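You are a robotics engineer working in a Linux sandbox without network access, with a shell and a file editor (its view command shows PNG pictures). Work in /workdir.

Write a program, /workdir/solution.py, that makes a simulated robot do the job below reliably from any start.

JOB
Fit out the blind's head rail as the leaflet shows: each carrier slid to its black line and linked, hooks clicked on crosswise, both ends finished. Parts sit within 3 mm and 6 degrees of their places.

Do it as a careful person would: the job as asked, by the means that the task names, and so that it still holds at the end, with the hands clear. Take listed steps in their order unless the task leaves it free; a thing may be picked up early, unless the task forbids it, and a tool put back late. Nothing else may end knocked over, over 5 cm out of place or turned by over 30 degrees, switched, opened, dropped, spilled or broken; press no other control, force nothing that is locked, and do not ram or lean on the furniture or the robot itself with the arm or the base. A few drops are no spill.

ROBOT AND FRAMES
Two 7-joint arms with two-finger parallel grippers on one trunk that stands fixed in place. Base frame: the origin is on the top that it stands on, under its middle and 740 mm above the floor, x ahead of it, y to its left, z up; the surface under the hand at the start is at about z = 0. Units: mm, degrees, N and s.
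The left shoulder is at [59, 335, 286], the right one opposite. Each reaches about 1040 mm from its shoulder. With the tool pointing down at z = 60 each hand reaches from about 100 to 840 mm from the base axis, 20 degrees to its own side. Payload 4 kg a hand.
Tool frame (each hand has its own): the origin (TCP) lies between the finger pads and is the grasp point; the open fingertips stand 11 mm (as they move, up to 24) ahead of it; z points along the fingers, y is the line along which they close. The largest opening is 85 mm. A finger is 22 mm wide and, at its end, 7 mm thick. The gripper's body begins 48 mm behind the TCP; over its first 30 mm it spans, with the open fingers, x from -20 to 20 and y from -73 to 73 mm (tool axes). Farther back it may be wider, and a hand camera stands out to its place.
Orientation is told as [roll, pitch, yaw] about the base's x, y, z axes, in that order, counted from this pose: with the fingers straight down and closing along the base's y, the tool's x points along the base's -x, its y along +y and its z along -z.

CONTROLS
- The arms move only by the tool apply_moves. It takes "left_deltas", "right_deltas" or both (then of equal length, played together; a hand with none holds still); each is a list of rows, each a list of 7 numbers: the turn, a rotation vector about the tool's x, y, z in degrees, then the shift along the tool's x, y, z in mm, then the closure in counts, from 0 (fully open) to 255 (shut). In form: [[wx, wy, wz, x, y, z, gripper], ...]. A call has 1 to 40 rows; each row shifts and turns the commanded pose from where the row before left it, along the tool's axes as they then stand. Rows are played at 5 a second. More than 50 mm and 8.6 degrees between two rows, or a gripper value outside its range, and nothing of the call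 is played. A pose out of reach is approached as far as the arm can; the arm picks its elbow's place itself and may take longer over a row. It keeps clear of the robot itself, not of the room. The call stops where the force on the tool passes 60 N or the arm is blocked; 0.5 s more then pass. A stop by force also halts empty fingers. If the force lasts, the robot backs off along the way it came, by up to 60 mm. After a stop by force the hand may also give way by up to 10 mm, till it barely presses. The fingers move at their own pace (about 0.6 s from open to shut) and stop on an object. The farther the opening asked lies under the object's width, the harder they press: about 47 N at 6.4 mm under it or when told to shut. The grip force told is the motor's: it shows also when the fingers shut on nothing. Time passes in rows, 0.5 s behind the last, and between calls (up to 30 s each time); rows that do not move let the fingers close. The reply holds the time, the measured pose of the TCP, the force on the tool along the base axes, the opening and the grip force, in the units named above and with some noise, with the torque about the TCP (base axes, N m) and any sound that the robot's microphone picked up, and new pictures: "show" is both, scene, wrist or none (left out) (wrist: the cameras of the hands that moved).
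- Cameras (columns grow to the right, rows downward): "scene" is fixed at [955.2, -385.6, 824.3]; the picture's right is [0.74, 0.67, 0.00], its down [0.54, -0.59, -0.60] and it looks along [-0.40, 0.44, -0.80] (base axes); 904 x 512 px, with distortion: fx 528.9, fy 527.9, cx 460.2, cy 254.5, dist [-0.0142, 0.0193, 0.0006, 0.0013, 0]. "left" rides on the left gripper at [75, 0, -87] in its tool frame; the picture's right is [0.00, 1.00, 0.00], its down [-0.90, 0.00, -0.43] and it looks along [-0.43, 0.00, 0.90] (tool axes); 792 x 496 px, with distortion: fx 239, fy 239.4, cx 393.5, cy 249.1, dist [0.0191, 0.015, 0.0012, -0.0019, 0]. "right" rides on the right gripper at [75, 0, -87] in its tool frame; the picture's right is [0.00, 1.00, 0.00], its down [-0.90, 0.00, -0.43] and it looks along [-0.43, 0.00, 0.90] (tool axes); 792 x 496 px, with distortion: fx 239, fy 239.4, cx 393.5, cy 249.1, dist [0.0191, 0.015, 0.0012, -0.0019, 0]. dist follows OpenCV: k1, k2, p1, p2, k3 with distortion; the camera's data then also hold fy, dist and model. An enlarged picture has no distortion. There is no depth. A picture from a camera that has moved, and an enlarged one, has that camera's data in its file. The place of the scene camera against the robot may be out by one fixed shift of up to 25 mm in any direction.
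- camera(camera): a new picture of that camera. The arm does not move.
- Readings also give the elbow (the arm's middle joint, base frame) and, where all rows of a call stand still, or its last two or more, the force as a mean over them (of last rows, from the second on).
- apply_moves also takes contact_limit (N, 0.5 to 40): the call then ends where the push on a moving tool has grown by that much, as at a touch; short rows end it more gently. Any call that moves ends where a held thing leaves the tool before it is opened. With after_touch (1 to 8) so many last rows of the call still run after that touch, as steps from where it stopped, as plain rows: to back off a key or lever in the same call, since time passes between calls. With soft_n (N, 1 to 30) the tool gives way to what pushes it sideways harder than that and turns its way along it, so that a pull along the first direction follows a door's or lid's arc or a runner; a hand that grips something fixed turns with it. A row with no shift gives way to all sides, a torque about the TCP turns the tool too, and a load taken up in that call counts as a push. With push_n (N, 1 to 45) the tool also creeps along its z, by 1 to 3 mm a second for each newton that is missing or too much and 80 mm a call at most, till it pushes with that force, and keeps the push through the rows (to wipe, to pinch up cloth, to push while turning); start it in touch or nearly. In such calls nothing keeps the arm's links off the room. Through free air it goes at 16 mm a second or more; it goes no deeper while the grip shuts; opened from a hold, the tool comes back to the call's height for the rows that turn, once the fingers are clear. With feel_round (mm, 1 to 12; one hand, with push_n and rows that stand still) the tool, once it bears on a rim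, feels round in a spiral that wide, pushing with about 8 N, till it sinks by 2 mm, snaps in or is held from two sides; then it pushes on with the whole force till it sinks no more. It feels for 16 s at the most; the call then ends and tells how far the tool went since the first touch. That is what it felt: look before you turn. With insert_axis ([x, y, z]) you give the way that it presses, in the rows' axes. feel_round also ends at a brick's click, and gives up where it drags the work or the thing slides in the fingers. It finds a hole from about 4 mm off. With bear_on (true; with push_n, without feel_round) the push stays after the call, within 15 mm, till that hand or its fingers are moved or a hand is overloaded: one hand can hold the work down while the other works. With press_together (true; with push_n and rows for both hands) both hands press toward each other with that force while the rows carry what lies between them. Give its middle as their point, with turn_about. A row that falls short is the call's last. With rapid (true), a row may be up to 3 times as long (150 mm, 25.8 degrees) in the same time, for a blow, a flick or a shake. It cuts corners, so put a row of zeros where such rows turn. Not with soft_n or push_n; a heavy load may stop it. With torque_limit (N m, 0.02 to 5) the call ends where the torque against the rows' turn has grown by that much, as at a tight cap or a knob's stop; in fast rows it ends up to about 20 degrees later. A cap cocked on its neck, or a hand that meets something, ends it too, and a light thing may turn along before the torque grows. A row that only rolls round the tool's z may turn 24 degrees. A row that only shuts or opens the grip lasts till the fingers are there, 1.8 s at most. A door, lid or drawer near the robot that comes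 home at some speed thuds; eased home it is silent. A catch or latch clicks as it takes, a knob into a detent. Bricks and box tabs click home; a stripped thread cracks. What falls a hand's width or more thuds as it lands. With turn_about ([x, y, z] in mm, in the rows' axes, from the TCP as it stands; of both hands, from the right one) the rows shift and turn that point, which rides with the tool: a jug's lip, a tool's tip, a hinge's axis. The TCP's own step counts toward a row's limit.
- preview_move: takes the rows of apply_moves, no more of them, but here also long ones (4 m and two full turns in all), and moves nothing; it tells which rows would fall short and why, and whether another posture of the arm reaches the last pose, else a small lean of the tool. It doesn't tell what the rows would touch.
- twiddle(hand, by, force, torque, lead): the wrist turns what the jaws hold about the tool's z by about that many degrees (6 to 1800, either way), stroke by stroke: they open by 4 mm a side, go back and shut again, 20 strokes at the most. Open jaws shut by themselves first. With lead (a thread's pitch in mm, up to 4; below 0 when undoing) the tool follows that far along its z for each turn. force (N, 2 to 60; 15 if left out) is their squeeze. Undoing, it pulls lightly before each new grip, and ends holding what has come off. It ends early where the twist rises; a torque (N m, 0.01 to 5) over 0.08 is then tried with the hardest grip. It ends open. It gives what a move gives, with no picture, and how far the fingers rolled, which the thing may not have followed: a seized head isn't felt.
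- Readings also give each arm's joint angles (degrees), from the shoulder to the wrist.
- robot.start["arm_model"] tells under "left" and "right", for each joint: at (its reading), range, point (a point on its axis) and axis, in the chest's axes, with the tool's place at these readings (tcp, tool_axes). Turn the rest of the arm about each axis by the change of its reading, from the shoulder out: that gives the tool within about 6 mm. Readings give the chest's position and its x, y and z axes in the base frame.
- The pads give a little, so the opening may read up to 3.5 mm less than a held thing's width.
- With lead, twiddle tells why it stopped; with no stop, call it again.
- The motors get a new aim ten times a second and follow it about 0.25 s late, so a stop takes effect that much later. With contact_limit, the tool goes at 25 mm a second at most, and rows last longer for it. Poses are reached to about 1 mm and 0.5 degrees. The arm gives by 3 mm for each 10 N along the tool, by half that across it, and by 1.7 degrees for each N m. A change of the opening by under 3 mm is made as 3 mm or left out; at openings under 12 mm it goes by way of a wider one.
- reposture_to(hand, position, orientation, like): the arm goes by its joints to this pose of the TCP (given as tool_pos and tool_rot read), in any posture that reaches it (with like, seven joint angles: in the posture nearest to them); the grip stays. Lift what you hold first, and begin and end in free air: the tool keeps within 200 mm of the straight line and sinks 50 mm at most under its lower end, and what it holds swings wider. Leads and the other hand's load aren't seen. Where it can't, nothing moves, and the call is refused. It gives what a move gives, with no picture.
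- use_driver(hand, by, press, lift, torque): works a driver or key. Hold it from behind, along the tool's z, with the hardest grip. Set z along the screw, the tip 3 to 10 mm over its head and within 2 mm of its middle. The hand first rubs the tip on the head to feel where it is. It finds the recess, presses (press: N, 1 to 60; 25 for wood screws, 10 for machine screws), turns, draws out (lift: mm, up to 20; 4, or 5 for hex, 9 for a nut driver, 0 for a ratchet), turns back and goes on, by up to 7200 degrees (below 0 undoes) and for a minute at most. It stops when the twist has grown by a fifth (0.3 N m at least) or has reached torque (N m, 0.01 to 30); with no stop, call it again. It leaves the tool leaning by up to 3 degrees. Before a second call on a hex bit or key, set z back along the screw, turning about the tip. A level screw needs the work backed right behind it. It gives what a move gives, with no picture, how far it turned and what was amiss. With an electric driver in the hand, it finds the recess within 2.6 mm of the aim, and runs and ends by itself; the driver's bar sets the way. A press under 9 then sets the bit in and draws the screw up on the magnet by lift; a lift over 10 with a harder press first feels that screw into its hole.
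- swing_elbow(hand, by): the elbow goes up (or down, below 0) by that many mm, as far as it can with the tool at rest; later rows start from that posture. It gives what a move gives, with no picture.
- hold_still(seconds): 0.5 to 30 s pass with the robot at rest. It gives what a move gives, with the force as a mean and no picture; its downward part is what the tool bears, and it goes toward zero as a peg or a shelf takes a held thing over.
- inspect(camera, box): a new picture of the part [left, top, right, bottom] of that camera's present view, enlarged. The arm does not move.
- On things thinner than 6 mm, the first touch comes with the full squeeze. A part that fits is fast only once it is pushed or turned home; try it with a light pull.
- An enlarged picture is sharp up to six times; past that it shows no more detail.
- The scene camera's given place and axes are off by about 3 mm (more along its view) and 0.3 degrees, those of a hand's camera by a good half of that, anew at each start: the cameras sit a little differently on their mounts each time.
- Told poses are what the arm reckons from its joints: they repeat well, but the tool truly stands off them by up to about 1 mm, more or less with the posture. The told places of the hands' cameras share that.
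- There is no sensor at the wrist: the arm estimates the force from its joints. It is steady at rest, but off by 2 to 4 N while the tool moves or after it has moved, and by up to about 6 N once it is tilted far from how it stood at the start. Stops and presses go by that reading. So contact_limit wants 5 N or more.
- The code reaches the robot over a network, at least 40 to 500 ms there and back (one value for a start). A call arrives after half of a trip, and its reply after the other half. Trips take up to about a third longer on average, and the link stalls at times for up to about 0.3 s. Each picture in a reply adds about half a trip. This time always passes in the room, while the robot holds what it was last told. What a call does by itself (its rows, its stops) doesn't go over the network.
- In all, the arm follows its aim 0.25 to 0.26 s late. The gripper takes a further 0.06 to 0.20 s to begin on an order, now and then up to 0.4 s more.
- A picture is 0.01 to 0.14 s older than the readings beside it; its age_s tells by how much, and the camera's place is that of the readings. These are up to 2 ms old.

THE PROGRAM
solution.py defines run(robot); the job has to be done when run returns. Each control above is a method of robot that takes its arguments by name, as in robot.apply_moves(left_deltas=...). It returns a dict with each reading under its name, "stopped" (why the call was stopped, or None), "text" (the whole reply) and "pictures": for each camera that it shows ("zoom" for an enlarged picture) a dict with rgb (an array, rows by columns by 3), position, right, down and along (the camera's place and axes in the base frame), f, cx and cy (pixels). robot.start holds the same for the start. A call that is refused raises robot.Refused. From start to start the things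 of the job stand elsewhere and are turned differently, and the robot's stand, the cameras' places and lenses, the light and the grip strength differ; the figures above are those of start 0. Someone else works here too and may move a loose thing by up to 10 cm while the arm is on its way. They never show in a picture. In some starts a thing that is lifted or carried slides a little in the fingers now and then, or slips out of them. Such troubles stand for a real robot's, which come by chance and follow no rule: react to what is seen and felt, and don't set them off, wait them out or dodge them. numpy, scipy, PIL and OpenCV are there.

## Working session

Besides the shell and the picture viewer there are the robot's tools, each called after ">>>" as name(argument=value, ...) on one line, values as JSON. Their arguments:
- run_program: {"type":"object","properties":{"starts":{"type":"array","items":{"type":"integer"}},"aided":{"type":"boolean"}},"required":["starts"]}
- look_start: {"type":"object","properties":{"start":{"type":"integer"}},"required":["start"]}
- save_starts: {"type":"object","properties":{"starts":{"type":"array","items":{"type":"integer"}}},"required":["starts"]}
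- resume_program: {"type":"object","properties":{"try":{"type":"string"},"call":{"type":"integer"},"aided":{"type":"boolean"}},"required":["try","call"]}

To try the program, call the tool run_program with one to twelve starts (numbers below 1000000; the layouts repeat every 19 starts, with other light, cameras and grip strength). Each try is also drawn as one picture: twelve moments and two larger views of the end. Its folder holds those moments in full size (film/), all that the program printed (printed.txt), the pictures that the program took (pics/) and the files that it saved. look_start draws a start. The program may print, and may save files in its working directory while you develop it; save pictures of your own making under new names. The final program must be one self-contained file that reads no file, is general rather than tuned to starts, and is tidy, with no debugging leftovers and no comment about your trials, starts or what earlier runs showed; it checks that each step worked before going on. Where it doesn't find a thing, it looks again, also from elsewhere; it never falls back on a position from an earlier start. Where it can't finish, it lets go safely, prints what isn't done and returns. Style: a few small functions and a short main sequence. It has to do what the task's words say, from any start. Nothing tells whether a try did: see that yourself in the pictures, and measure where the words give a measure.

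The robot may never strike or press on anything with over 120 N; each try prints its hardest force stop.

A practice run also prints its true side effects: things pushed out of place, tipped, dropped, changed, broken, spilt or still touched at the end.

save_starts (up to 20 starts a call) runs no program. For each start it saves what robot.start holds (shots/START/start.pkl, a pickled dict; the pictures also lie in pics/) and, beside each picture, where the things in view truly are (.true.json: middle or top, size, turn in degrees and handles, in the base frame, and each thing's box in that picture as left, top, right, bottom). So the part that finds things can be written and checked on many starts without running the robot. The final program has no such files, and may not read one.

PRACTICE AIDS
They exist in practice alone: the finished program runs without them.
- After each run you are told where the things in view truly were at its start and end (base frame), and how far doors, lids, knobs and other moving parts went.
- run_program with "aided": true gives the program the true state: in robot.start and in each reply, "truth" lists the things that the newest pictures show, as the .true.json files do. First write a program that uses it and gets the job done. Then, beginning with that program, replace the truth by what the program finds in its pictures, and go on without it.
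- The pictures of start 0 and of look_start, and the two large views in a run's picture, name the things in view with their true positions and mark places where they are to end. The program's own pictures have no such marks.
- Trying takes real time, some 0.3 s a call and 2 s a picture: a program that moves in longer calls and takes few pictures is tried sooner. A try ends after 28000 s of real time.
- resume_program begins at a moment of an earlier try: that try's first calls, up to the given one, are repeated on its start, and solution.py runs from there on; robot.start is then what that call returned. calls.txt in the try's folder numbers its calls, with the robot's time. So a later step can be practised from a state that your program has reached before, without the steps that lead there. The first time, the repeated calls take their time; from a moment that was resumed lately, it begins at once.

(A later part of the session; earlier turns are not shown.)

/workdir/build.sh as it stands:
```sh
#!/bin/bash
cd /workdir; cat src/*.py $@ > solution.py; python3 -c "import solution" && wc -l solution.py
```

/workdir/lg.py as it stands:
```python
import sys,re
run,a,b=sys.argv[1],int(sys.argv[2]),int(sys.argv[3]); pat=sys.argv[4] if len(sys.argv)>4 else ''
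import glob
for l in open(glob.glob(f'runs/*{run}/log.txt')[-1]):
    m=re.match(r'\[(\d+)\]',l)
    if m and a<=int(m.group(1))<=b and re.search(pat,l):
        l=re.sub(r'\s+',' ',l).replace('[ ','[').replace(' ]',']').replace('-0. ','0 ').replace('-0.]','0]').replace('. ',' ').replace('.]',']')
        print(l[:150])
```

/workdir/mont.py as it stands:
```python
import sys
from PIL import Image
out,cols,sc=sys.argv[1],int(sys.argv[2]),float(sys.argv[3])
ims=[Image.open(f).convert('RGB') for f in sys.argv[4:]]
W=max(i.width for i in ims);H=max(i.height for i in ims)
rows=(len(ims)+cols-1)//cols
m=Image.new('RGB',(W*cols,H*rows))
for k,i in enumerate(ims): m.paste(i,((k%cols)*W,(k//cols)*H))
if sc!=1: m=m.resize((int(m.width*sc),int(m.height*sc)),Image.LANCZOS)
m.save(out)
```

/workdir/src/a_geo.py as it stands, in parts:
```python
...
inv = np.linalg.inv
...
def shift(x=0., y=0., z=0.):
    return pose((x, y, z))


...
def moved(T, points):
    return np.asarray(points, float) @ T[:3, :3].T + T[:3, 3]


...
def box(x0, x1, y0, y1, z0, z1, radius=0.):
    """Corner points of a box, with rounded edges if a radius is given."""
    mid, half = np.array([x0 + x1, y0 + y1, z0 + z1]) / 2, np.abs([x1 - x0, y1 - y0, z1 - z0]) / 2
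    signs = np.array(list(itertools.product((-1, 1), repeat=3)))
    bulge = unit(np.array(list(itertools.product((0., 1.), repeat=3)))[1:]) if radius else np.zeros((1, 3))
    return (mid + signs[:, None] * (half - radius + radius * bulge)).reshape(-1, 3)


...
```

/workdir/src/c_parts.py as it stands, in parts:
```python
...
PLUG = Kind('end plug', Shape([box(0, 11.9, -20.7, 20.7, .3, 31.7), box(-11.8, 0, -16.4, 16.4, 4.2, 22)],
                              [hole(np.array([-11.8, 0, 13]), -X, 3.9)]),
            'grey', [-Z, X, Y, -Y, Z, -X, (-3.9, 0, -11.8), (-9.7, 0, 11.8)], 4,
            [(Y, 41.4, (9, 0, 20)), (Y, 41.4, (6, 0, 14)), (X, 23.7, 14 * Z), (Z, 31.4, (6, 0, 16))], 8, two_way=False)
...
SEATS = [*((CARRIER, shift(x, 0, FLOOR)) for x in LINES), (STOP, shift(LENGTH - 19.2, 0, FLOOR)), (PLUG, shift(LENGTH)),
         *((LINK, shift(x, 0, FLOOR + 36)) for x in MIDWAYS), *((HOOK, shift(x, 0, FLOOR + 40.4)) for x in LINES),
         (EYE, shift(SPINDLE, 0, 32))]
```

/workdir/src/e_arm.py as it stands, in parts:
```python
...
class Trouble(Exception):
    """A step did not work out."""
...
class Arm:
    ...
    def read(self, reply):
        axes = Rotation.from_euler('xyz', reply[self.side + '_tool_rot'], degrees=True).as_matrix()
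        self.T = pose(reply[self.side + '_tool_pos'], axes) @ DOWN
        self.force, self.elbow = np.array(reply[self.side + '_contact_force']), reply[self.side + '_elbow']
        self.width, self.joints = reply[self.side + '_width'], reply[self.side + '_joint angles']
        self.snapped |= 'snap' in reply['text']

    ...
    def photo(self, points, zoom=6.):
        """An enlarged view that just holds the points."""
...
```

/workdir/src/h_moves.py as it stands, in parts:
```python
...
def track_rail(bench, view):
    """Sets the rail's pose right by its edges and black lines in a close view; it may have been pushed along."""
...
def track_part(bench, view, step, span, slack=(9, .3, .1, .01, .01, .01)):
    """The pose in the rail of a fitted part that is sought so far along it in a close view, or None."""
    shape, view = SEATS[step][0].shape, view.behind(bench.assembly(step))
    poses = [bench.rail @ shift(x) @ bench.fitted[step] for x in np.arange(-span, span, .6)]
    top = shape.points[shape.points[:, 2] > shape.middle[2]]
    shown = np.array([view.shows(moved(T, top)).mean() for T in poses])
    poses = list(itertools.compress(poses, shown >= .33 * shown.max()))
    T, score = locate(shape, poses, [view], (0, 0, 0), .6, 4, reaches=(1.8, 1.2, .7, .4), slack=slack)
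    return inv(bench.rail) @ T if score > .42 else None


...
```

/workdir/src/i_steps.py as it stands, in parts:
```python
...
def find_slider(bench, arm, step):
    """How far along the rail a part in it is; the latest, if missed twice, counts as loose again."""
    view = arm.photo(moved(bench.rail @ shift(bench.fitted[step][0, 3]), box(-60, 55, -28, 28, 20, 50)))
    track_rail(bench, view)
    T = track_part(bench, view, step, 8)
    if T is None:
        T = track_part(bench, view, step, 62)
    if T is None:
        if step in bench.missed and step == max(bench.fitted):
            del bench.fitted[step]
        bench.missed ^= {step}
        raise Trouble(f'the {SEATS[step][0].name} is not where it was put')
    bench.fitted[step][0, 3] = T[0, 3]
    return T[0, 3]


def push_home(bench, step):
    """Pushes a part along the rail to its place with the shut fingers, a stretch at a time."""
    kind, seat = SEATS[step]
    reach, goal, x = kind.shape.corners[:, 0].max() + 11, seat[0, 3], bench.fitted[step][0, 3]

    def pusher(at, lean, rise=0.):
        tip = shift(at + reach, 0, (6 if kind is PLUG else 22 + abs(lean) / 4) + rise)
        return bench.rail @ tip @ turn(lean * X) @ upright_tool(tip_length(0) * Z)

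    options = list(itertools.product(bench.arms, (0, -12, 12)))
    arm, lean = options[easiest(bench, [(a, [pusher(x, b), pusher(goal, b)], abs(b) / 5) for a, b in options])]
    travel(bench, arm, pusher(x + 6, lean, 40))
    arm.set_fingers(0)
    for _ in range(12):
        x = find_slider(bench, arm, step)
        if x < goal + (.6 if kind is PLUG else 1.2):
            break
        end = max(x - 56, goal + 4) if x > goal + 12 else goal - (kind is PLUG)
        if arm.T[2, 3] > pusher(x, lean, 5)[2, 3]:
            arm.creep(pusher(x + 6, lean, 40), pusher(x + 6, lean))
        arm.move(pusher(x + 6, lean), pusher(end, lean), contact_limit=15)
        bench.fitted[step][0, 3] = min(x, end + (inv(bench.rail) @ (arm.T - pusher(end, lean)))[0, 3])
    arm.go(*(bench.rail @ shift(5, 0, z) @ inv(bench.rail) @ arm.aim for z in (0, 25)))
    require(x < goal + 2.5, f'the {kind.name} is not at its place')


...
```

View /tmp/a.png

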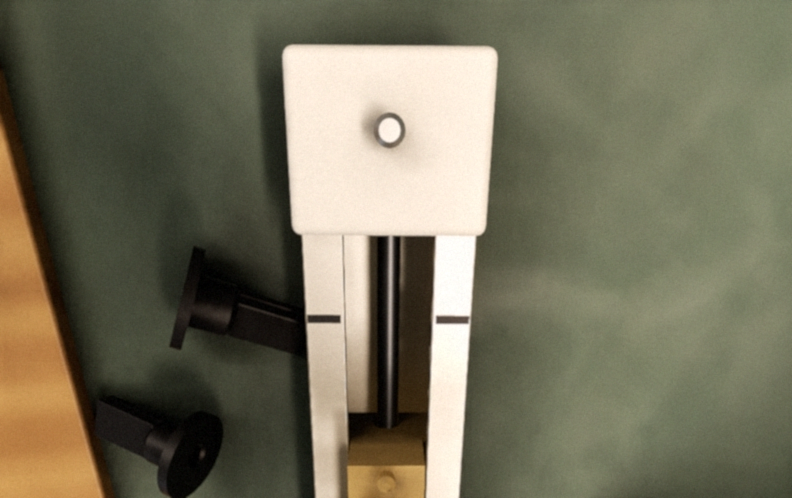

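```bash
cd /workdir; python3 - <<'E'
import re
p='src/i_steps.py'; s=open(p).read()
a=s.index("    view = arm.photo(moved(bench.rail @ shift(bench.fitted[step][0, 3]), box(-60, 55")
b=s.index("def push_home")
s=s[:a]+'''    for span in (8, 62):
        region = box(-52 - span, 47 + span, -28, 28, 20, 50)
        view = arm.photo(moved(bench.rail @ shift(bench.fitted[step][0, 3]), region))
        track_rail(bench, view)
        T = track_part(bench, view, step, span)
        if T is not None:
            bench.fitted[step][0, 3] = T[0, 3]
            return T[0, 3]
    if step in bench.missed and step == max(bench.fitted):
        del bench.fitted[step]
    bench.missed ^= {step}
    raise Trouble(f'the {SEATS[step][0].name} is not where it was put')


'''+s[b:]
open(p,'w').write(s)
p='src/h_moves.py'; s=open(p).read()
s=s.replace("return inv(bench.rail) @ T if score > .42 else None","return inv(bench.rail) @ T if score > (.36 if shape is PLUG.shape else .42) else None")
s=s.replace("shown >= .33 * shown.max()","shown >= .4 * shown.max()")
open(p,'w').write(s)
E
./build.sh dbg.py; rm -f log.txt
```

```text
1446 solution.py
```

>>> run_program(starts=[115,116,114,119,125,126])

```text
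start 115: the program ran to its end; ended at 1368 s after 761 calls; force stops 0; side effects: none; picture: runs/025_start115/film.png
truly, at the start (base frame, mm): blind head rail middle [420.0, 30.0, 22.0], turned 90.0 degrees; slat carrier middle [681.0, 92.0, 30.0], turned 64.0 degrees; slat carrier middle [615.0, 245.0, 33.0], turned -38.0 degrees; slat carrier middle [510.0, 336.0, 33.0], turned -171.0 degrees; slat carrier middle [478.0, 165.0, 29.0], turned -139.0 degrees; slat carrier middle [673.0, 315.0, 33.0], turned 172.0 degrees; red end stop middle [559.0, 132.0, 26.0], turned -108.0 degrees; grey end plug middle [611.0, 114.0, 24.0], turned -6.0 degrees; blue spacer link middle [579.0, -244.0, 15.0], turned -78.0 degrees; blue spacer link middle [615.0, -300.0, 15.0], turned -90.0 degrees; blue spacer link middle [585.0, -108.0, 15.0], turned -107.0 degrees; blue spacer link middle [669.0, -198.0, 14.0], turned -167.0 degrees; black slat hook middle [532.0, -161.0, 16.0], turned 118.0 degrees; black slat hook middle [479.0, -207.0, 8.0], turned 52.0 degrees; black slat hook middle [394.0, -234.0, 8.0], turned 98.0 degrees; black slat hook middle [493.0, -110.0, 13.0], turned 119.0 degrees
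truly, at the end (base frame, mm): blind head rail middle [420.0, 29.0, 22.0], turned 90.0 degrees; slat carrier middle [420.0, 193.0, 28.0], turned -90.0 degrees; slat carrier middle [420.0, 30.0, 28.0], turned -91.0 degrees; slat carrier middle [420.0, 111.0, 28.0], turned 90.0 degrees; slat carrier middle [421.0, -133.0, 28.0], turned 90.0 degrees; slat carrier middle [420.0, -50.0, 28.0], turned 91.0 degrees; red end stop middle [420.0, 225.0, 21.0], turned 90.0 degrees; grey end plug middle [420.0, 245.0, 16.0], turned 90.0 degrees; blue spacer link middle [420.0, 72.0, 46.0], turned 90.0 degrees; blue spacer link middle [420.0, -9.0, 46.0], turned 90.0 degrees; blue spacer link middle [421.0, -94.0, 46.0], turned -90.0 degrees; blue spacer link middle [420.0, 153.0, 46.0], turned -90.0 degrees; black slat hook middle [592.0, 173.0, 25.0], turned -88.0 degrees; black slat hook middle [479.0, -207.0, 8.0], turned 52.0 degrees; black slat hook middle [394.0, -234.0, 8.0], turned 98.0 degrees; black slat hook middle [493.0, -110.0, 13.0], turned 119.0 degrees
Part 3 (carrier): the carrier is not where it was.
Part 7 (end plug): the left hand lost its part.
Part 7 (end plug): the right hand met something.
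Part 7 (end plug): the right hand lost its part.
Part 12 (hook): the hook does not go onto its pin.
Part 12 (hook): the hook does not go onto its pin.
Part 12 (hook): the hook does not go onto its pin.
Part 12 (hook): the hook does not go onto its pin.
Not done or not sure: hook (part 12), hook (part 13), hook (part 14), hook (part 15), hook (part 16), wand eye (part 17)

start 116: the program ran to its end; ended at 1079 s after 635 calls; force stops 1, the hardest at 66 N; side effects: none; picture: runs/025_start116/film.png
truly, at the start (base frame, mm): blind head rail middle [437.0, 0.0, 22.0], turned 88.0 degrees; slat carrier middle [660.0, 105.0, 33.0], turned -135.0 degrees; slat carrier middle [572.0, 186.0, 33.0], turned 178.0 degrees; slat carrier middle [469.0, 309.0, 28.0], turned 24.0 degrees; slat carrier middle [612.0, 335.0, 33.0], turned -157.0 degrees; slat carrier middle [598.0, 93.0, 33.0], turned 79.0 degrees; red end stop middle [632.0, 229.0, 26.0], turned -155.0 degrees; grey end plug middle [678.0, 361.0, 16.0], turned 177.0 degrees; blue spacer link middle [579.0, -295.0, 15.0], turned 92.0 degrees; blue spacer link middle [615.0, -190.0, 15.0], turned 180.0 degrees; blue spacer link middle [516.0, -284.0, 15.0], turned -119.0 degrees; blue spacer link middle [647.0, -136.0, 15.0], turned -76.0 degrees; black slat hook middle [441.0, -302.0, 8.0], turned -144.0 degrees; black slat hook middle [528.0, -216.0, 25.0], turned 90.0 degrees; black slat hook middle [591.0, -144.0, 16.0], turned -82.0 degrees; black slat hook middle [524.0, -112.0, 16.0], turned -5.0 degrees
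truly, at the end (base frame, mm): blind head rail middle [438.0, -5.0, 22.0], turned 88.0 degrees; slat carrier middle [438.0, -4.0, 28.0], turned 88.0 degrees; slat carrier middle [434.0, -162.0, 28.0], turned 88.0 degrees; slat carrier middle [442.0, 160.0, 28.0], turned -91.0 degrees; slat carrier middle [436.0, -85.0, 28.0], turned 88.0 degrees; slat carrier middle [440.0, 78.0, 28.0], turned 88.0 degrees; red end stop middle [444.0, 191.0, 21.0], turned -91.0 degrees; grey end plug middle [444.0, 211.0, 16.0], turned 88.0 degrees; blue spacer link middle [435.0, -123.0, 46.0], turned -92.0 degrees; blue spacer link middle [437.0, -42.0, 46.0], turned -92.0 degrees; blue spacer link middle [441.0, 120.0, 46.0], turned -92.0 degrees; blue spacer link middle [439.0, 39.0, 46.0], turned -91.0 degrees; black slat hook middle [441.0, -302.0, 8.0], turned -144.0 degrees; black slat hook middle [526.0, -210.0, 25.0], turned 89.0 degrees; black slat hook middle [591.0, -144.0, 16.0], turned -82.0 degrees; black slat hook middle [524.0, -112.0, 16.0], turned -5.0 degrees
Part 6 (end stop): the left hand lost its part.
Part 6 (end stop): the left arm was stopped in row 2 (left hand): the held thing left the tool; the commanded pose is now the measured one.
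Part 12 (hook): the hook does not go onto its pin.
Part 12 (hook): the hook does not go onto its pin.
Part 12 (hook): the hook does not go onto its pin.
Part 12 (hook): the hook does not go onto its pin.
Not done or not sure: hook (part 12), hook (part 13), hook (part 14), hook (part 15), hook (part 16), wand eye (part 17)

start 114: the program ran to its end; ended at 1859 s after 1006 calls; force stops 0; side effects: none; picture: runs/025_start114/film.png
truly, at the start (base frame, mm): blind head rail middle [423.0, 82.0, 22.0], turned -89.0 degrees; slat carrier middle [507.0, 131.0, 33.0], turned -160.0 degrees; slat carrier middle [594.0, 252.0, 33.0], turned -179.0 degrees; slat carrier middle [570.0, 180.0, 33.0], turned 73.0 degrees; slat carrier middle [454.0, 343.0, 25.0], turned -139.0 degrees; slat carrier middle [622.0, 120.0, 33.0], turned 90.0 degrees; red end stop middle [691.0, 203.0, 7.0], turned 84.0 degrees; grey end plug middle [678.0, 108.0, 21.0], turned 99.0 degrees; blue spacer link middle [538.0, -244.0, 15.0], turned 100.0 degrees; blue spacer link middle [595.0, -218.0, 15.0], turned 148.0 degrees; blue spacer link middle [615.0, -130.0, 15.0], turned 180.0 degrees; blue spacer link middle [648.0, -6.0, 13.0], turned -81.0 degrees; black slat hook middle [578.0, -331.0, 17.0], turned -95.0 degrees; black slat hook middle [475.0, -240.0, 8.0], turned 72.0 degrees; black slat hook middle [573.0, -75.0, 16.0], turned 106.0 degrees; black slat hook middle [557.0, 5.0, 9.0], turned -173.0 degrees
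truly, at the end (base frame, mm): blind head rail middle [424.0, 85.0, 22.0], turned -89.0 degrees; slat carrier middle [421.0, 245.0, 28.0], turned -89.0 degrees; slat carrier middle [423.0, 165.0, 28.0], turned -89.0 degrees; slat carrier middle [424.0, 85.0, 28.0], turned 91.0 degrees; slat carrier middle [428.0, -83.0, 28.0], turned -89.0 degrees; slat carrier middle [426.0, 3.0, 28.0], turned -89.0 degrees; red end stop middle [428.0, -111.0, 21.0], turned 91.0 degrees; grey end plug middle [428.0, -131.0, 16.0], turned -89.0 degrees; blue spacer link middle [427.0, -40.0, 46.0], turned -88.0 degrees; blue spacer link middle [424.0, 124.0, 46.0], turned -90.0 degrees; blue spacer link middle [422.0, 206.0, 46.0], turned -89.0 degrees; blue spacer link middle [425.0, 43.0, 46.0], turned -89.0 degrees; black slat hook middle [421.0, 245.0, 62.0], turned -89.0 degrees; black slat hook middle [426.0, 3.0, 60.0], turned 91.0 degrees; black slat hook middle [423.0, 165.0, 60.0], turned 92.0 degrees; black slat hook middle [637.0, 219.0, 25.0], turned -118.0 degrees
Part 2 (carrier): the left hand lost its part.
Part 14 (hook): the right hand met something.
Part 14 (hook): the rail was not found.
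Part 14 (hook): the right hand met something.
Part 16 (hook): the hook did not come between the fingers.
Part 16 (hook): the hook does not go onto its pin.
Part 16 (hook): the hook does not go onto its pin.
Part 16 (hook): the hook does not go onto its pin.
Not done or not sure: hook (part 16), wand eye (part 17)

start 119: the program ran to its end; ended at 1628 s after 783 calls; force stops 0; side effects: none; picture: runs/025_start119/film.png
truly, at the start (base frame, mm): blind head rail middle [370.0, -20.0, 22.0], turned 90.0 degrees; slat carrier middle [635.0, 275.0, 28.0], turned 81.0 degrees; slat carrier middle [508.0, 188.0, 33.0], turned -78.0 degrees; slat carrier middle [452.0, 227.0, 33.0], turned 23.0 degrees; slat carrier middle [482.0, 310.0, 33.0], turned -136.0 degrees; slat carrier middle [576.0, 13.0, 30.0], turned 68.0 degrees; red end stop middle [638.0, 77.0, 7.0], turned -170.0 degrees; grey end plug middle [572.0, 215.0, 24.0], turned 90.0 degrees; blue spacer link middle [555.0, -302.0, 15.0], turned 95.0 degrees; blue spacer link middle [361.0, -319.0, 7.0], turned -175.0 degrees; blue spacer link middle [562.0, -191.0, 15.0], turned -115.0 degrees; blue spacer link middle [565.0, -110.0, 15.0], turned -148.0 degrees; black slat hook middle [498.0, -338.0, 25.0], turned 91.0 degrees; black slat hook middle [508.0, -236.0, 16.0], turned -6.0 degrees; black slat hook middle [410.0, -223.0, 9.0], turned 98.0 degrees; black slat hook middle [442.0, -188.0, 8.0], turned -17.0 degrees
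truly, at the end (base frame, mm): blind head rail middle [368.0, -107.0, 22.0], turned 92.0 degrees; slat carrier middle [361.0, 58.0, 28.0], turned -88.0 degrees; slat carrier middle [368.0, -104.0, 28.0], turned 92.0 degrees; slat carrier middle [371.0, -184.0, 28.0], turned -88.0 degrees; slat carrier middle [365.0, -23.0, 28.0], turned 92.0 degrees; slat carrier middle [374.0, -268.0, 28.0], turned -88.0 degrees; red end stop middle [360.0, 89.0, 21.0], turned 92.0 degrees; grey end plug middle [360.0, 108.0, 16.0], turned 92.0 degrees; blue spacer link middle [363.0, 16.0, 46.0], turned 92.0 degrees; blue spacer link middle [367.0, -65.0, 46.0], turned 92.0 degrees; blue spacer link middle [369.0, -146.0, 46.0], turned -87.0 degrees; blue spacer link middle [372.0, -224.0, 46.0], turned 92.0 degrees; black slat hook middle [374.0, -268.0, 60.0], turned 92.0 degrees; black slat hook middle [371.0, -184.0, 60.0], turned -87.0 degrees; black slat hook middle [410.0, -223.0, 9.0], turned 97.0 degrees; black slat hook middle [442.0, -188.0, 8.0], turned -17.0 degrees
Part 5 (carrier): the carrier does not go into the rail.
Part 7 (end plug): the link is not where it was.
Part 14 (hook): the left arm fell short.
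Part 14 (hook): the left hand met something.
Part 14 (hook): the left arm fell short.
Part 14 (hook): the left hand met something.
Not done or not sure: hook (part 14), hook (part 15), hook (part 16), wand eye (part 17)

start 125: the program ran to its end; ended at 1914 s after 981 calls; force stops 0; side effects: none; picture: runs/025_start125/film.png
truly, at the start (base frame, mm): blind head rail middle [419.0, -54.0, 22.0], turned -90.0 degrees; slat carrier middle [681.0, 96.0, 29.0], turned -178.0 degrees; slat carrier middle [536.0, 258.0, 33.0], turned 36.0 degrees; slat carrier middle [459.0, 357.0, 25.0], turned -140.0 degrees; slat carrier middle [417.0, 262.0, 25.0], turned -67.0 degrees; slat carrier middle [591.0, 64.0, 30.0], turned -137.0 degrees; red end stop middle [665.0, 248.0, 26.0], turned -77.0 degrees; grey end plug middle [638.0, 156.0, 24.0], turned 180.0 degrees; blue spacer link middle [588.0, -247.0, 15.0], turned -90.0 degrees; blue spacer link middle [615.0, -190.0, 15.0], turned 180.0 degrees; blue spacer link middle [615.0, -130.0, 15.0], turned 180.0 degrees; blue spacer link middle [638.0, -36.0, 15.0], turned -154.0 degrees; black slat hook middle [508.0, -270.0, 16.0], turned 129.0 degrees; black slat hook middle [476.0, -223.0, 8.0], turned -20.0 degrees; black slat hook middle [521.0, -223.0, 16.0], turned -148.0 degrees; black slat hook middle [532.0, -33.0, 16.0], turned 65.0 degrees
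truly, at the end (base frame, mm): blind head rail middle [419.0, -53.0, 22.0], turned -90.0 degrees; slat carrier middle [419.0, -55.0, 28.0], turned -90.0 degrees; slat carrier middle [418.0, 25.0, 28.0], turned 90.0 degrees; slat carrier middle [420.0, -133.0, 28.0], turned -90.0 degrees; slat carrier middle [418.0, 106.0, 28.0], turned -90.0 degrees; slat carrier middle [420.0, -216.0, 28.0], turned -90.0 degrees; red end stop middle [420.0, -249.0, 21.0], turned 90.0 degrees; grey end plug middle [419.0, -268.0, 16.0], turned -90.0 degrees; blue spacer link middle [420.0, -176.0, 46.0], turned -89.0 degrees; blue spacer link middle [419.0, -95.0, 46.0], turned -89.0 degrees; blue spacer link middle [418.0, -15.0, 46.0], turned -90.0 degrees; blue spacer link middle [418.0, 66.0, 46.0], turned -90.0 degrees; black slat hook middle [420.0, -133.0, 60.0], turned 90.0 degrees; black slat hook middle [419.0, -55.0, 60.0], turned 91.0 degrees; black slat hook middle [418.0, 25.0, 60.0], turned 90.0 degrees; black slat hook middle [420.0, -216.0, 60.0], turned -90.0 degrees
Part 4 (carrier): the carrier is not where it was put.
Part 4 (carrier): the carrier is not where it was put.
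Part 3 (carrier): the rail was not found.
Part 3 (carrier): the lines on the rail do not show.
Part 2 (carrier): the carrier is not where it was put.
Part 2 (carrier): the carrier is not where it was put.
Not done or not sure: carrier (part 2), carrier (part 3), carrier (part 4)

start 126: the program ran to its end; ended at 1228 s after 621 calls; force stops 0; side effects: none; picture: runs/025_start126/film.png
truly, at the start (base frame, mm): blind head rail middle [367.0, -9.0, 22.0], turned 88.0 degrees; slat carrier middle [471.0, 69.0, 33.0], turned 35.0 degrees; slat carrier middle [537.0, 120.0, 33.0], turned -1.0 degrees; slat carrier middle [475.0, 211.0, 33.0], turned 23.0 degrees; slat carrier middle [404.0, 275.0, 25.0], turned 128.0 degrees; slat carrier middle [590.0, 30.0, 33.0], turned 114.0 degrees; red end stop middle [532.0, 26.0, 26.0], turned 118.0 degrees; grey end plug middle [544.0, 350.0, 12.0], turned 96.0 degrees; blue spacer link middle [458.0, -210.0, 15.0], turned 145.0 degrees; blue spacer link middle [550.0, -223.0, 15.0], turned -177.0 degrees; blue spacer link middle [565.0, -180.0, 15.0], turned 180.0 degrees; blue spacer link middle [579.0, -128.0, 15.0], turned 153.0 degrees; black slat hook middle [544.0, -312.0, 16.0], turned 2.0 degrees; black slat hook middle [554.0, -366.0, 12.0], turned -92.0 degrees; black slat hook middle [436.0, -349.0, 8.0], turned -79.0 degrees; black slat hook middle [439.0, -62.0, 8.0], turned 65.0 degrees
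truly, at the end (base frame, mm): blind head rail middle [366.0, -14.0, 22.0], turned 88.0 degrees; slat carrier middle [366.0, -12.0, 28.0], turned -92.0 degrees; slat carrier middle [368.0, 70.0, 28.0], turned -92.0 degrees; slat carrier middle [362.0, -174.0, 28.0], turned -92.0 degrees; slat carrier middle [370.0, 150.0, 28.0], turned -91.0 degrees; slat carrier middle [364.0, -93.0, 28.0], turned 88.0 degrees; red end stop middle [371.0, 182.0, 21.0], turned 88.0 degrees; grey end plug middle [371.0, 201.0, 16.0], turned 88.0 degrees; blue spacer link middle [364.0, -133.0, 46.0], turned 89.0 degrees; blue spacer link middle [369.0, 110.0, 46.0], turned -92.0 degrees; blue spacer link middle [367.0, 30.0, 46.0], turned -91.0 degrees; blue spacer link middle [365.0, -52.0, 46.0], turned 89.0 degrees; black slat hook middle [531.0, -218.0, 18.0], turned -131.0 degrees; black slat hook middle [270.0, -461.0, 8.0], turned 148.0 degrees; black slat hook middle [436.0, -349.0, 8.0], turned -79.0 degrees; black slat hook middle [439.0, -62.0, 8.0], turned 65.0 degrees
Part 1 (carrier): the right hand lost its part.
Part 12 (hook): the right hand lost its part.
Part 12 (hook): the left arm fell short.
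Part 12 (hook): the left arm fell short.
Part 12 (hook): the left arm fell short.
Not done or not sure: hook (part 12), hook (part 13), hook (part 14), hook (part 15), hook (part 16), wand eye (part 17)
```

```bash
cd /workdir; for r in 115 116 114 119 125 126; do echo == $r; python3 lg.py 025_start$r 0 9999 'TROUBLE|PUT_ON|UNWIND' | tr '\n' ';' | sed 's/TROUBLE/T/g; s/PUT_ON/ON/g; s/UNWIND/U/g' | cut -c1-1300; echo; done
```

```text
== 115
[2] U ;[15] U ;[28] U ;[123] T put_in the carrier is not where it was ;[133] U ;[144] U ;[321] T put_in the left hand lost its part ;[331] U ;[342] U ;[351] T put_in the right hand met something ;[362] U ;[373] U ;[383] T put_in the right hand lost its part ;[394] U ;[405] U ;[458] ON 7 ;[477] ON 8 ;[497] ON 9 ;[516] ON 10 ;[535] ON 11 ;[581] T put_on the hook does not go onto its pin ;[596] U ;[607] U ;[607] ON 11 ;[639] T put_on the hook does not go onto its pin ;[654] U ;[665] U ;[665] ON 11 ;[697] T put_on the hook does not go onto its pin ;[712] U ;[723] U ;[723] ON 11 ;[755] T put_on the hook does not go onto its pin ;

== 116
[13] U ;[26] U ;[240] T put_in the left hand lost its part ;[241] T survey the left arm was stopped in row 2 (left hand): the held thing left the tool; the commanded pose is now the measured one ;[251] U ;[262] U ;[343] ON 7 ;[367] ON 8 ;[386] ON 9 ;[405] ON 10 ;[424] ON 11 ;[455] T put_on the hook does not go onto its pin ;[471] U ;[482] U ;[482] ON 11 ;[513] T put_on the hook does not go onto its pin ;[529] U ;[540] U ;[540] ON 11 ;[571] T put_on the hook does not go onto its pin ;[587] U ;[598] U ;[598] ON 11 ;[629] T put_on the hook does not go onto its pin ;

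== 114
[13] U ;[26] U ;[83] T put_in the left hand lost its part ;[93] U ;[104] U ;[408] ON 7 ;[431] ON 8 ;[450] ON 9 ;[470] ON 10 ;[490] ON 11 ;[515] ON 12 ;[573] ON 13 ;[594] T put_on the right hand met something ;[605] U ;[616] U ;[616] T survey the rail was not found ;[627] U ;[638] U ;[638] ON 13 ;[646] T put_on the right hand met something ;[657] U ;[668] U ;[668] ON 13 ;[741] ON 14 ;[805] ON 15 ;[831] T put_on the hook did not come between the fingers ;[841] U ;[852] U ;[852] ON 15 ;[884] T put_on the hook does not go onto its pin ;[899] U ;[910] U ;[910] ON 15 ;[942] T put_on the hook does not go onto its pin ;[957] U ;[968] U ;[968] ON 15 ;[1000] T put_on the hook does not go onto its pin ;

== 119
[13] U ;[26] U ;[272] T put_in the carrier does not go into the rail ;[288] U ;[299] U ;[421] T put_in the link is not where it was ;[432] U ;[443] U ;[500] ON 7 ;[519] ON 8 ;[545] ON 9 ;[579] ON 10 ;[600] ON 11 ;[621] ON 12 ;[674] ON 13 ;[696] U ;[697] T put_on the left arm fell short ;[707] U ;[718] U ;[718] ON 13 ;[724] T put_on the left hand met something ;[734] U ;[745] U ;[745] ON 13 ;[754] U ;[755] T put_on the left arm fell short ;[765] U ;[776] U ;[776] ON 13 ;[782] T put_on the left hand met something ;

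== 125
[2] U ;[15] U ;[28] U ;[387] ON 7 ;[406] ON 8 ;[425] ON 9 ;[444] ON 10 ;[463] ON 11 ;[505] ON 12 ;[587] ON 13 ;[657] ON 14 ;[717] ON 15 ;[771] ON 16 ;[831] T true_up the carrier is not where it was put ;[841] U ;[852] U ;[856] T true_up the carrier is not where it was put ;[867] U ;[878] U ;[878] T survey the rail was not found ;[889] U ;[900] U ;[903] T true_up the lines on the rail do not show ;[914] U ;[925] U ;[929] T true_up the carrier is not where it was put ;[940] U ;[951] U ;[955] T true_up the carrier is not where it was put ;[966] U ;[977] U ;

== 126
[2] U ;[15] U ;[28] U ;[38] T put_in the right hand lost its part ;[49] U ;[60] U ;[407] ON 7 ;[426] ON 8 ;[445] ON 9 ;[465] ON 10 ;[490] ON 11 ;[504] T put_on the right hand lost its part ;[515] U ;[526] U ;[526] ON 11 ;[557] U ;[558] T put_on the left arm fell short ;[568] U ;[579] U ;[579] ON 11 ;[586] U ;[587] T put_on the left arm fell short ;[597] U ;[608] U ;[608] ON 11 ;[619] U ;[620] T put_on the left arm fell short ;
```

```bash
cd /workdir; python3 lg.py 025_start116 424 470 | cut -c1-135; echo; python3 lg.py 025_start125 771 832 | grep -v fingers | tail -48 | cut -c1-135
```

```text
[424] CHECK_SEAT 10 
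[424] lines 0.85 
[424] fit rail 0.85 [-0.1 -0.2 0 0 0 0] 
[424] fit link 0.86 [1.4 0.4 0 -0.1 -0.2 0.1] in rail [339.7 0.4 39.1] 
[424] PUT_ON 11 
[424] plan hook [530.9 -214.5 28.1] right cost 0.6 w 6.2 tilt 2 -> FINAL 0 crowd 0.0 1.6s 
[425] r [500.5 -159.1 134.8] e [-0.4 0.4 1.7] 0.1 F [0.2 -0.4 -0.6] w 21.8 p [502 52 22] 
[427] r [501.4 -269.8 133.5] e [0.5 -0.3 0.4] 0.3 F [0.1 -0.8 -0.6] w 21.8 p [476 49 9] 
[428] seen hook 0.72 [528.5 -214.4 24.3] was [530.9 -214.5 28.1] tilt 0 low 7.8 
[428] plan hook [528.5 -214.4 24.3] right cost 0.6 w 6.2 tilt 0 -> FINAL 0 crowd 0.0 0.3s 
[429] fingers 15.2 15.0 [0.2 -0.9 -0.2] 
[430] r [529.1 -214.4 112] e [0.5 -0.1 0] 0.4 F [1.6 -0.4 -0.2] w 15.0 p [507 50 15] 
[431] r [528.4 -214.3 77.2] e [-0.2 0 0.3] 0.4 F [-0.6 0 0.7] w 15.0 p [498 45 15] 
[432] r [528.4 -214.4 47.2] e [-0.2 0 0.3] 0.1 F [1.9 0.1 0.7] w 15.0 p [492 40 15] 
[433] fingers 0 6.5 [2 0 0.9] 
[434] r [433.8 -164.1 143.6] e [0.3 0 -0.4] 0.2 F [1.2 1.1 0.8] w 6.5 p [446 47 25] 
[435] r [433.9 -164.2 114.6] e [0.4 -0.1 0] 0.2 F [0.9 0.4 0.5] w 6.5 p [436 43 25] 
[436] fit hook 0.74 [0 0.3 0 0 0 0] in rail [56.4 -0.1 76] 
[436] fit hook 0.76 [0 0.7 3.4 0.7 0 0] in rail [56.4 0.3 75.4] 
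[436] lines 0.7 
[436] fit rail 0.74 [0.6 0.2 0 0 0 -0.1] 
[436] fit carrier 0.77 [0.8 -0.2 0 0 0 0] in rail [54.7 -0.2 3.1] 
[437] r [434.1 -163.7 99.3] e [0.2 0.1 -0.3] 0.3 F [0.3 1.2 0.1] w 6.5 p [432 40 25] 
[438] r [434.5 -164.3 89.8] e [0.6 -0.5 6.2] 0.4 F [-0.9 1.1 0] w 6.5 p [429 38 27] STOP the force on the tool changed by as much as 
[439] r [434.7 -164.2 89.9] e [0.8 -0.4 6.3] 0.4 F [-0.9 0.8 -0.3] w 6.5 p [429 38 27] STOP the force on the tool changed by as much as
[440] r [433.9 -163.3 114.7] e [0 0.5 0.1] 0.4 F [0.5 1.1 1.3] w 6.5 p [436 42 27] 
[441] fit hook 0.73 [0 0 0 0 0 0] in rail [56.2 -0.5 75.8] 
[441] fit hook 0.76 [0 0.8 2.2 -0.5 0 0] in rail [56.2 0.3 74.1] 
[441] lines 0.68 
[441] fit rail 0.76 [-0.1 -0.2 0 0 0 0] 
[441] fit carrier 0.72 [1.1 -0.3 0 0 0 0] in rail [54.9 -0.3 3.1] 
[442] r [433.9 -163.2 99.7] e [-0.4 0.5 0.1] 0.3 F [1 1.4 -0.5] w 6.5 p [431 40 26] 
[443] r [434.1 -164.2 89.5] e [-0.2 -0.5 5.9] 0.3 F [1.6 0.4 1] w 6.5 p [429 38 26] STOP the force on the tool changed by as much as 
[444] r [434.4 -164 89.7] e [0.1 -0.3 6.1] 0.3 F [0.3 0.4 0.8] w 6.5 p [429 38 26] STOP the force on the tool changed by as much as 
[445] r [434 -163.2 114.8] e [-0.3 0.5 0.2] 0.3 F [1.8 0.2 -0.1] w 6.5 p [436 42 26] 
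[446] fit hook 0.74 [0 0 0 0 0 0] in rail [56.7 -0.6 75.7] 
[446] fit hook 0.76 [0 0.6 2.8 0 0 0] in rail [56.7 0 74.6] 
[446] lines 0.68 
[446] fit rail 0.75 [0.2 0.3 0 0 0 0] 
[446] fit carrier 0.73 [1.3 -0.4 0 0 0 0] in rail [55.2 -0.4 3.1] 
[447] r [433 -163.3 99.2] e [-0.2 0 -0.5] 0.3 F [0.7 0.3 0.6] w 6.5 p [430 40 26] 
[448] r [434.2 -163.9 89.6] e [1 -0.6 5.9] 0.4 F [0.7 0.6 1.3] w 6.5 p [430 39 26] STOP the force on the tool changed by as much as 
[449] r [434.2 -163.6 89.8] e [1 -0.3 6.1] 0.4 F [1.2 1 1.1] w 6.5 p [429 38 27] STOP the force on the tool changed by as much as 
[450] r [433.7 -163.1 115.1] e [0.5 0.2 0.4] 0.4 F [1.1 0.7 -1.5] w 6.5 p [437 43 26] 
[451] fit hook 0.73 [0 0 0 0 0 0] in rail [56.6 -0.2 75.7] 
[451] fit hook 0.7 [0 1 2 0 0 0] in rail [56.6 0.8 73.7] 
[451] lines 0.71 
[451] fit rail 0.75 [0.2 -0.1 0 0 0 0] 
[451] fit carrier 0.72 [1.5 -0.4 0 0 0 0] in rail [55.3 -0.4 3.1] 
[452] r [434.5 -162.8 99.2] e [-0.6 0.2 -0.5] 0.3 F [-0.2 0.5 -0.5] w 6.5 p [433 40 26] 
[453] r [434.6 -163.2 90.3] e [-0.5 -0.2 6.6] 0.3 F [0.4 -0.9 -0.7] w 6.5 p [430 39 26] STOP the force on the tool changed by as much a
[454] r [434.8 -163.1 90.4] e [-0.3 -0.1 6.7] 0.3 F [0.1 -0.8 -0.2] w 6.5 p [430 39 26] STOP the force on the tool changed by as much a
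[455] r [435.2 -162.8 114.2] e [0.1 0.2 -0.5] 0.3 F [-0.4 1.6 -0.9] w 6.5 p [438 43 26] 
[455] TROUBLE put_on the hook does not go onto its pin 
[455] MAKE_SAFE 
[456] r [528.9 -214.9 144.3] e [0.3 -0.5 0.3] 0.2 F [0.6 1.8 -1.5] w 6.5 p [515 54 14] 
[457] r [528.8 -214.3 68.9] e [0.2 0.1 0] 0.2 F [0.5 1.1 0.2] w 6.5 p [495 43 14] 
[458] r [527.7 -214.2 47.4] e [-0.9 0.2 0.9] 0.1 F [0.1 1.5 1.8] w 6.5 p [491 40 14] 
[459] fingers 15.5 16.0 [-0.5 1.6 1.7] 
[460] r [528.5 -214.3 76.4] e [0.1 0 -0.3] 0.2 F [0.4 0.4 -0.6] w 16.0 p [497 44 15] 
[460] SURVEY 
[461] r [308.5 -629.3 231.2] e [-1.5 0.7 1.2] 0.1 F [0.1 2.4 -1.1] w 16.0 p [464 61 0] 
[462] l [577.6 187.4 334.6] e [0 -1 -0.4] 0.2 F [-1.1 -1.4 -2] w 27.9 p [646 90 -16] 
[463] fingers 85.2 85.3 [-1.1 -1.4 -2] 
[466] l [291.9 188.4 334.9] e [-0.7 0 -0.1] 0.2 F [-0.1 -0.2 -2] w 85.3 p [451 79 -33] 
[467] fingers 85.2 85.3 [-0.1 -0.2 -2.1] 
[470] l [292.4 188.4 334.9] e [0 0 -0.1] 0.1 F [-0.1 -0.1 -2] w 85.3 p [452 79 -33] 

[803] r [418 150.2 110.5] e [0 0 0.3] 0.2 F [2.5 -0.4 -1.3] w 4.1 p [619 64 -37] 
[804] fit eye 0.66 [0 0.1 0 0 0 0] in rail [15.9 -0.3 64.1] 
[804] fit eye 0.78 [1.2 0.1 1.8 0 -0.8 0] in rail [17.1 -0.3 61.8] 
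[804] lines 0.82 
[804] fit rail 0.63 [3.9 -0.1 0 0 0 -0.1] 
[805] r [417.5 146.4 98.3] e [-0.3 -0.5 0.8] 0.1 F [0.8 0.1 -2.2] w 4.1 p [610 61 -38] 
[806] r [417.9 147 82.7] e [0.1 0.1 1.2] 0.1 F [2.6 -0.6 0.5] w 4.1 p [608 59 -38] 
[807] r [418.4 147.3 82.6] e [0.6 0.4 6.1] 0.2 F [1.5 -2 8.5] w 4.1 p [608 59 -38] 
[808] r [418.6 147.4 82.3] e [0.8 0.5 8.8] 0.2 F [0.6 -3.4 13.1] w 4.1 p [608 59 -38] 
[809] r [418.7 147.5 82.3] e [0.9 0.6 11.8] 0.2 F [-0.6 -5.1 17.7] w 4.1 p [608 59 -37] 
[810] r [419 148.3 81.9] e [1.2 1.4 14.4] 0.3 F [-1.1 -5.6 21.4] w 4.1 p [608 59 -38] 
[811] r [418.2 147 82.4] e [0.4 0.1 1] 0.3 F [3.9 1.7 0.6] w 4.1 p [607 59 -38] 
[813] r [417.9 146.1 111.2] e [0 -0.4 -0.4] 0.1 F [3.5 -0.2 -3] w 12.8 p [612 62 -38] 
[814] CHECK_SEAT 16 
[814] lines 0.78 
[814] fit rail 0.69 [0.7 -0.9 0 0 0 0.1] 
[814] fit eye 0.7 [1.8 0.5 0 -0.1 0 -1] in rail [16.4 0.5 32] 
[814] PUSH_HOME 6 
[815] r [424.5 -298.5 111.7] e [-0.7 -0.1 -0.3] 0.4 F [0.6 1.6 -2.7] w 12.8 p [453 55 -86] 
[816] r [424.8 -298.2 70.1] e [-0.4 0.2 -0.3] 0.4 F [3.3 0.3 -1.5] w 12.8 p [444 49 -87] 
[818] lines 0.73 
[818] fit rail 0.61 [-0.9 -1.7 0 0 0 0] 
[818] fit plug 0.45 [-0.6 -0.1 0 0 0 0] in rail [429.2 -0.1 0] 
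[819] r [425.5 -303.8 95] e [0.4 -0.4 -0.3] 0.3 F [2.1 -0.6 -1.9] w 0.0 p [448 52 -87] 
[819] TRUE_UP 5 
[820] r [310.1 -630.3 230] e [0.1 -0.3 0] 0.1 F [2.3 0.2 -1.6] w 0.0 p [464 61 0] 
[821] l [417.1 -249.9 109.9] e [-1.2 -0.5 -2.1] 0.1 F [-1.2 0.3 -0.4] w 16.0 p [699 80 31] 
[822] l [418.2 -249 84.6] e [-0.1 0.4 -0.4] 0.1 F [-1.1 -0.6 -0.2] w 16.0 p [694 77 31] 
[824] lines 0.63 
[824] fit rail 0.76 [-1.2 1.8 0 0 0 0.1] 
[824] fit stop 0.74 [0.2 0 0 0 0 0] in rail [410.9 0 3.1] 
[824] TRUE_UP 4 
[825] l [420.2 -216.3 115] e [-0.2 0.1 0.4] 0.1 F [0.3 0.4 -3.1] w 28.1 p [674 74 -57] 
[827] lines 0.72 
[827] fit rail 0.88 [-1.8 -0.2 0 0 0 0] 
[827] fit carrier 0.66 [-3 0.1 0 0 0 0] in rail [378.2 0.1 3.1] 
[827] TRUE_UP 3 
[828] l [419.3 -132.8 114] e [-0.2 0.8 -0.6] 0.1 F [1.2 0.7 -1.7] w 14.8 p [606 62 -53] 
[830] lines 0.59 
[830] fit rail 0.89 [0.3 1 0 0 0 0] 
[830] fit carrier 0.39 [-12.5 0.1 0 0 0 0] in rail [291.6 0.1 3.1] 
[831] lines 0.73 
[831] fit rail 0.74 [-0.1 -0.2 0 0 0 0] 
[831] fit carrier 0.2 [-24.7 0 0 0 0 0] in rail [281.3 0 3.1] 
[831] TROUBLE true_up the carrier is not where it was put 
[831] MAKE_SAFE 
[831] SURVEY 
[832] l [588.6 274.3 336.5] e [-1.8 0.2 1.5] 0.0 F [-0.6 -0.4 -1.4] w 14.8 p [643 90 -7] 
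```

```bash
cd /workdir; python3 lg.py 025_start125 494 505 | cut -c1-150; echo; python3 lg.py 025_start125 572 587 | cut -c1-150;  echo; python3 lg.py 025_start115 560 566 | cut -c1-135; ls runs/025_start116/v*_44[16]_* runs/025_start115/v*_56*
```

```text
[494] r [417.7 107.5 114.7] e [0.8 0.4 0.1] 0.3 F [0.7 1.5 -0.2] w 6.5 p [587 60 51] 
[495] fit hook 0.72 [-0.1 1.5 -0.3 0.1 0 0] in rail [55.1 1.1 75.3] 
[495] fit hook 0.73 [-0.1 1.5 3.5 -0.2 0 0] in rail [55.1 1 75.1] 
[495] lines 0.65 
[495] fit rail 0.7 [-0.6 0 0 0 0 0.1] 
[495] fit carrier 0.61 [0.5 0.2 0 0 0 0] in rail [56.1 0.2 3.1] 
[496] r [416.2 106.7 99.8] e [0.4 0.2 -0.1] 0.2 F [1.4 0.7 -1.1] w 6.5 p [583 58 51] 
[497] r [416.2 106.4 84] e [0.4 -0.1 0.1] 0.2 F [1 0.9 -1.1] w 6.5 p [579 56 51] 
[498] r [416.5 106.8 83.6] e [0.7 0.3 4.7] 0.2 F [0.2 0.2 6.8] w 6.5 p [579 56 51] 
[499] r [416.7 107.2 83.5] e [0.9 0.7 7.6] 0.2 F [-0.9 -1 11.7] w 6.5 p [579 56 50] 
[500] r [416.9 107.5 83.4] e [1.1 1 10.5] 0.2 F [-1.6 -1.8 15.1] w 6.5 p [580 56 50] 
[501] r [417.2 107.6 82.4] e [1.4 1.1 12.5] 0.1 F [-2.9 -3.1 19.3] w 6.5 p [580 56 50] heard: snap 
[502] r [416.1 107.2 82.4] e [0.3 0.7 0.5] 0.2 F [1.6 1.9 1.3] w 6.5 p [579 55 51] 
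[503] fingers 15.5 16.0 [1.4 0.6 -1.3] 
[504] r [416.2 107 111.7] e [0.3 0.3 -0.3] 0.2 F [2 1.7 -1.7] w 16.0 p [585 59 51] 
[505] CHECK_SEAT 11 
[505] lines 0.64 
[505] fit rail 0.72 [0.2 0.2 0 0 0 -0.1] 
[505] fit hook 0.7 [0.2 -0.6 0 -0.1 0.4 -0.5] in rail [56.1 -0.4 43.5] 
[505] PUT_ON 12 
[505] plan hook [524.2 -220.1 15.4] right cost 8.2 w 12 tilt 13 -> [570 -384.4 13.7] 11 crowd 0.0 1.6s 

[572] fingers 0 6.5 [0.3 1.6 -3.4] 
[573] r [417 26.7 143.7] e [-0.4 0.2 -0.3] 0.1 F [0.3 0 -2] w 6.5 p [536 56 45] 
[574] r [417.2 26.6 114.2] e [-0.2 0.1 -0.4] 0.1 F [1.5 2.1 -1.6] w 6.5 p [528 52 45] 
[575] fit hook 0.68 [-0.1 0.9 -0.2 0.1 0 0] in rail [136.4 -0.5 74.8] 
[575] fit hook 0.66 [-0.3 0.9 3.5 0.2 0 0] in rail [136.2 -0.5 74.5] 
[575] lines 0.61 
[575] fit rail 0.9 [-0.4 -0.3 0 0 0 -0.1] 
[575] fit carrier 0.63 [0.2 -0.2 0 0 0 0] in rail [137.1 -0.2 3.1] 
[576] r [415.8 25.7 99.7] e [0 -0.1 -0.1] 0.2 F [2.1 0.1 -2.2] w 6.5 p [522 50 45] 
[577] r [416.1 25.3 83.8] e [0.3 -0.5 0] 0.2 F [1.1 0.8 -1] w 6.5 p [519 48 45] 
[578] r [416.6 25.8 83.5] e [0.8 0 4.7] 0.2 F [-0.5 -0.6 8.2] w 6.5 p [520 48 45] 
[579] r [416.6 25.9 83.2] e [0.8 0.1 7.4] 0.3 F [-1 -1.2 13.5] w 6.5 p [519 48 45] 
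[580] r [416.8 26.1 83.2] e [1 0.3 10.4] 0.4 F [-1.7 -1.9 17.1] w 6.5 p [519 47 45] 
[581] r [417.3 26.4 83.2] e [1.5 0.6 13.4] 0.4 F [-2.8 -3 22.6] w 6.5 p [520 48 45] 
[582] r [417.6 26.6 83] e [1.8 0.8 16.2] 0.5 F [-3.1 -3.5 27.7] w 6.5 p [519 47 45] 
[583] r [417.6 27 82.1] e [1.8 1.2 18.3] 0.2 F [-4.4 -4.5 32.2] w 6.5 p [521 48 45] heard: snap 
[584] r [416.1 26.4 82.5] e [0.3 0.6 0.9] 0.3 F [3 1.2 0.6] w 6.5 p [520 48 45] 
[585] fingers 15.5 16.0 [2 0.1 -1.7] 
[586] r [415.8 26 111.4] e [-0.1 0 -0.4] 0.4 F [1.2 -0.2 -2.1] w 16.0 p [528 52 45] 
[587] CHECK_SEAT 12 
[587] lines 0.66 
[587] fit rail 0.9 [-0.1 0.1 0 0 0 0.1] 
[587] fit hook 0.7 [0.3 -0.4 0 -0.2 0.4 -0.6] in rail [137.2 -0.6 43.5] 
[587] PUT_ON 13 
[587] plan hook [474 -222.2 9.4] right cost 8.2 w 27 tilt 21 -> [590 -175.6 21.7] 19 crowd 0.0 0.7s 

[560] l [417.7 -131.7 144.7] e [0.3 -0.9 0.7] 0.3 F [0 0.4 1.5] w 6.4 p [611 66 -52] 
[561] l [417.4 -131 114.8] e [0 -0.2 0.2] 0.3 F [-0.5 0.4 2.7] w 6.4 p [602 62 -52] 
[562] fit hook 0.67 [0.1 0.5 0.1 0 0 0] in rail [53.6 -0.7 75.8] 
[562] fit hook 0.67 [0.1 0.8 3.5 0.2 0 0] in rail [53.6 -0.4 75.3] 
[562] lines 0.68 
[562] fit rail 0.71 [-1.1 -4.7 0 0 0 0.2] 
[562] fit carrier 0.76 [0.3 0.2 0 0 0 0] in rail [55.4 0.2 3.1] 
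[563] l [422.4 -131.1 100] e [0.3 0.5 0.5] 0.2 F [-0.5 -0.7 1.4] w 6.4 p [602 60 -52] 
[564] l [423 -131.9 90.5] e [0.9 -0.3 7] 0.2 F [-1.1 -0.4 2.5] w 6.4 p [601 59 -52] STOP the force on the tool changed by as much as 
[565] l [423.2 -132 90.4] e [1.1 -0.4 6.9] 0.3 F [-2.2 1.6 12.6] w 6.4 p [601 59 -52] 
[566] l [422 -130.8 114.6] e [-0.1 0.8 0.1] 0.2 F [-0.8 -1 0.1] w 6.4 p [605 62 -52] 
runs/025_start115/v161_562_hook.jpg
runs/025_start115/v162_562_hook.jpg
runs/025_start115/v163_562_rail.jpg
runs/025_start115/v164_562_carrier.jpg
runs/025_start115/v165_567_hook.jpg
runs/025_start115/v166_567_hook.jpg
runs/025_start115/v167_567_rail.jpg
runs/025_start115/v168_567_carrier.jpg
runs/025_start116/v159_441_hook.jpg
runs/025_start116/v160_441_hook.jpg
runs/025_start116/v161_441_rail.jpg
runs/025_start116/v162_441_carrier.jpg
runs/025_start116/v163_446_hook.jpg
runs/025_start116/v164_446_hook.jpg
runs/025_start116/v165_446_rail.jpg
runs/025_start116/v166_446_carrier.jpg
```

```bash
cd /workdir; ls runs/025_start125/v*_495_*; python3 mont.py /tmp/a.png 2 1 runs/025_start116/v159_441_hook.jpg runs/025_start115/v161_562_hook.jpg $(ls runs/025_start125/v*_495_hook.jpg | head -1) runs/025_start116/v162_441_carrier.jpg; python3 lg.py 025_start115 535 560 'plan|seen'
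```

```text
runs/025_start125/v165_495_hook.jpg
runs/025_start125/v166_495_hook.jpg
runs/025_start125/v167_495_rail.jpg
runs/025_start125/v168_495_carrier.jpg
[535] plan hook [533.3 -159.3 18.6] right cost 6.8 w 13.5 tilt 32 -> [590 280 8] 75 crowd 0.0 2.2s 
[539] seen hook 0.58 [530.9 -161 15.5] was [533.3 -159.3 18.6] tilt 109 low 5.7 
[539] plan hook [530.9 -161 15.5] right cost 9.3 w 13.5 tilt 36 -> [590 180 8] 75 crowd 1.1 2.0s 
[549] plan hook [590 180 24.5] left cost 1.6 w 6.2 tilt 0 -> FINAL 0 crowd 0.0 0.3s 
[554] seen hook 0.57 [591.3 179.5 23.9] was [590 180 24.5] tilt 1 low 7.1 
[554] plan hook [591.3 179.5 23.9] left cost 0.8 w 6.2 tilt 1 -> FINAL 0 crowd 0.0 0.3s 
```

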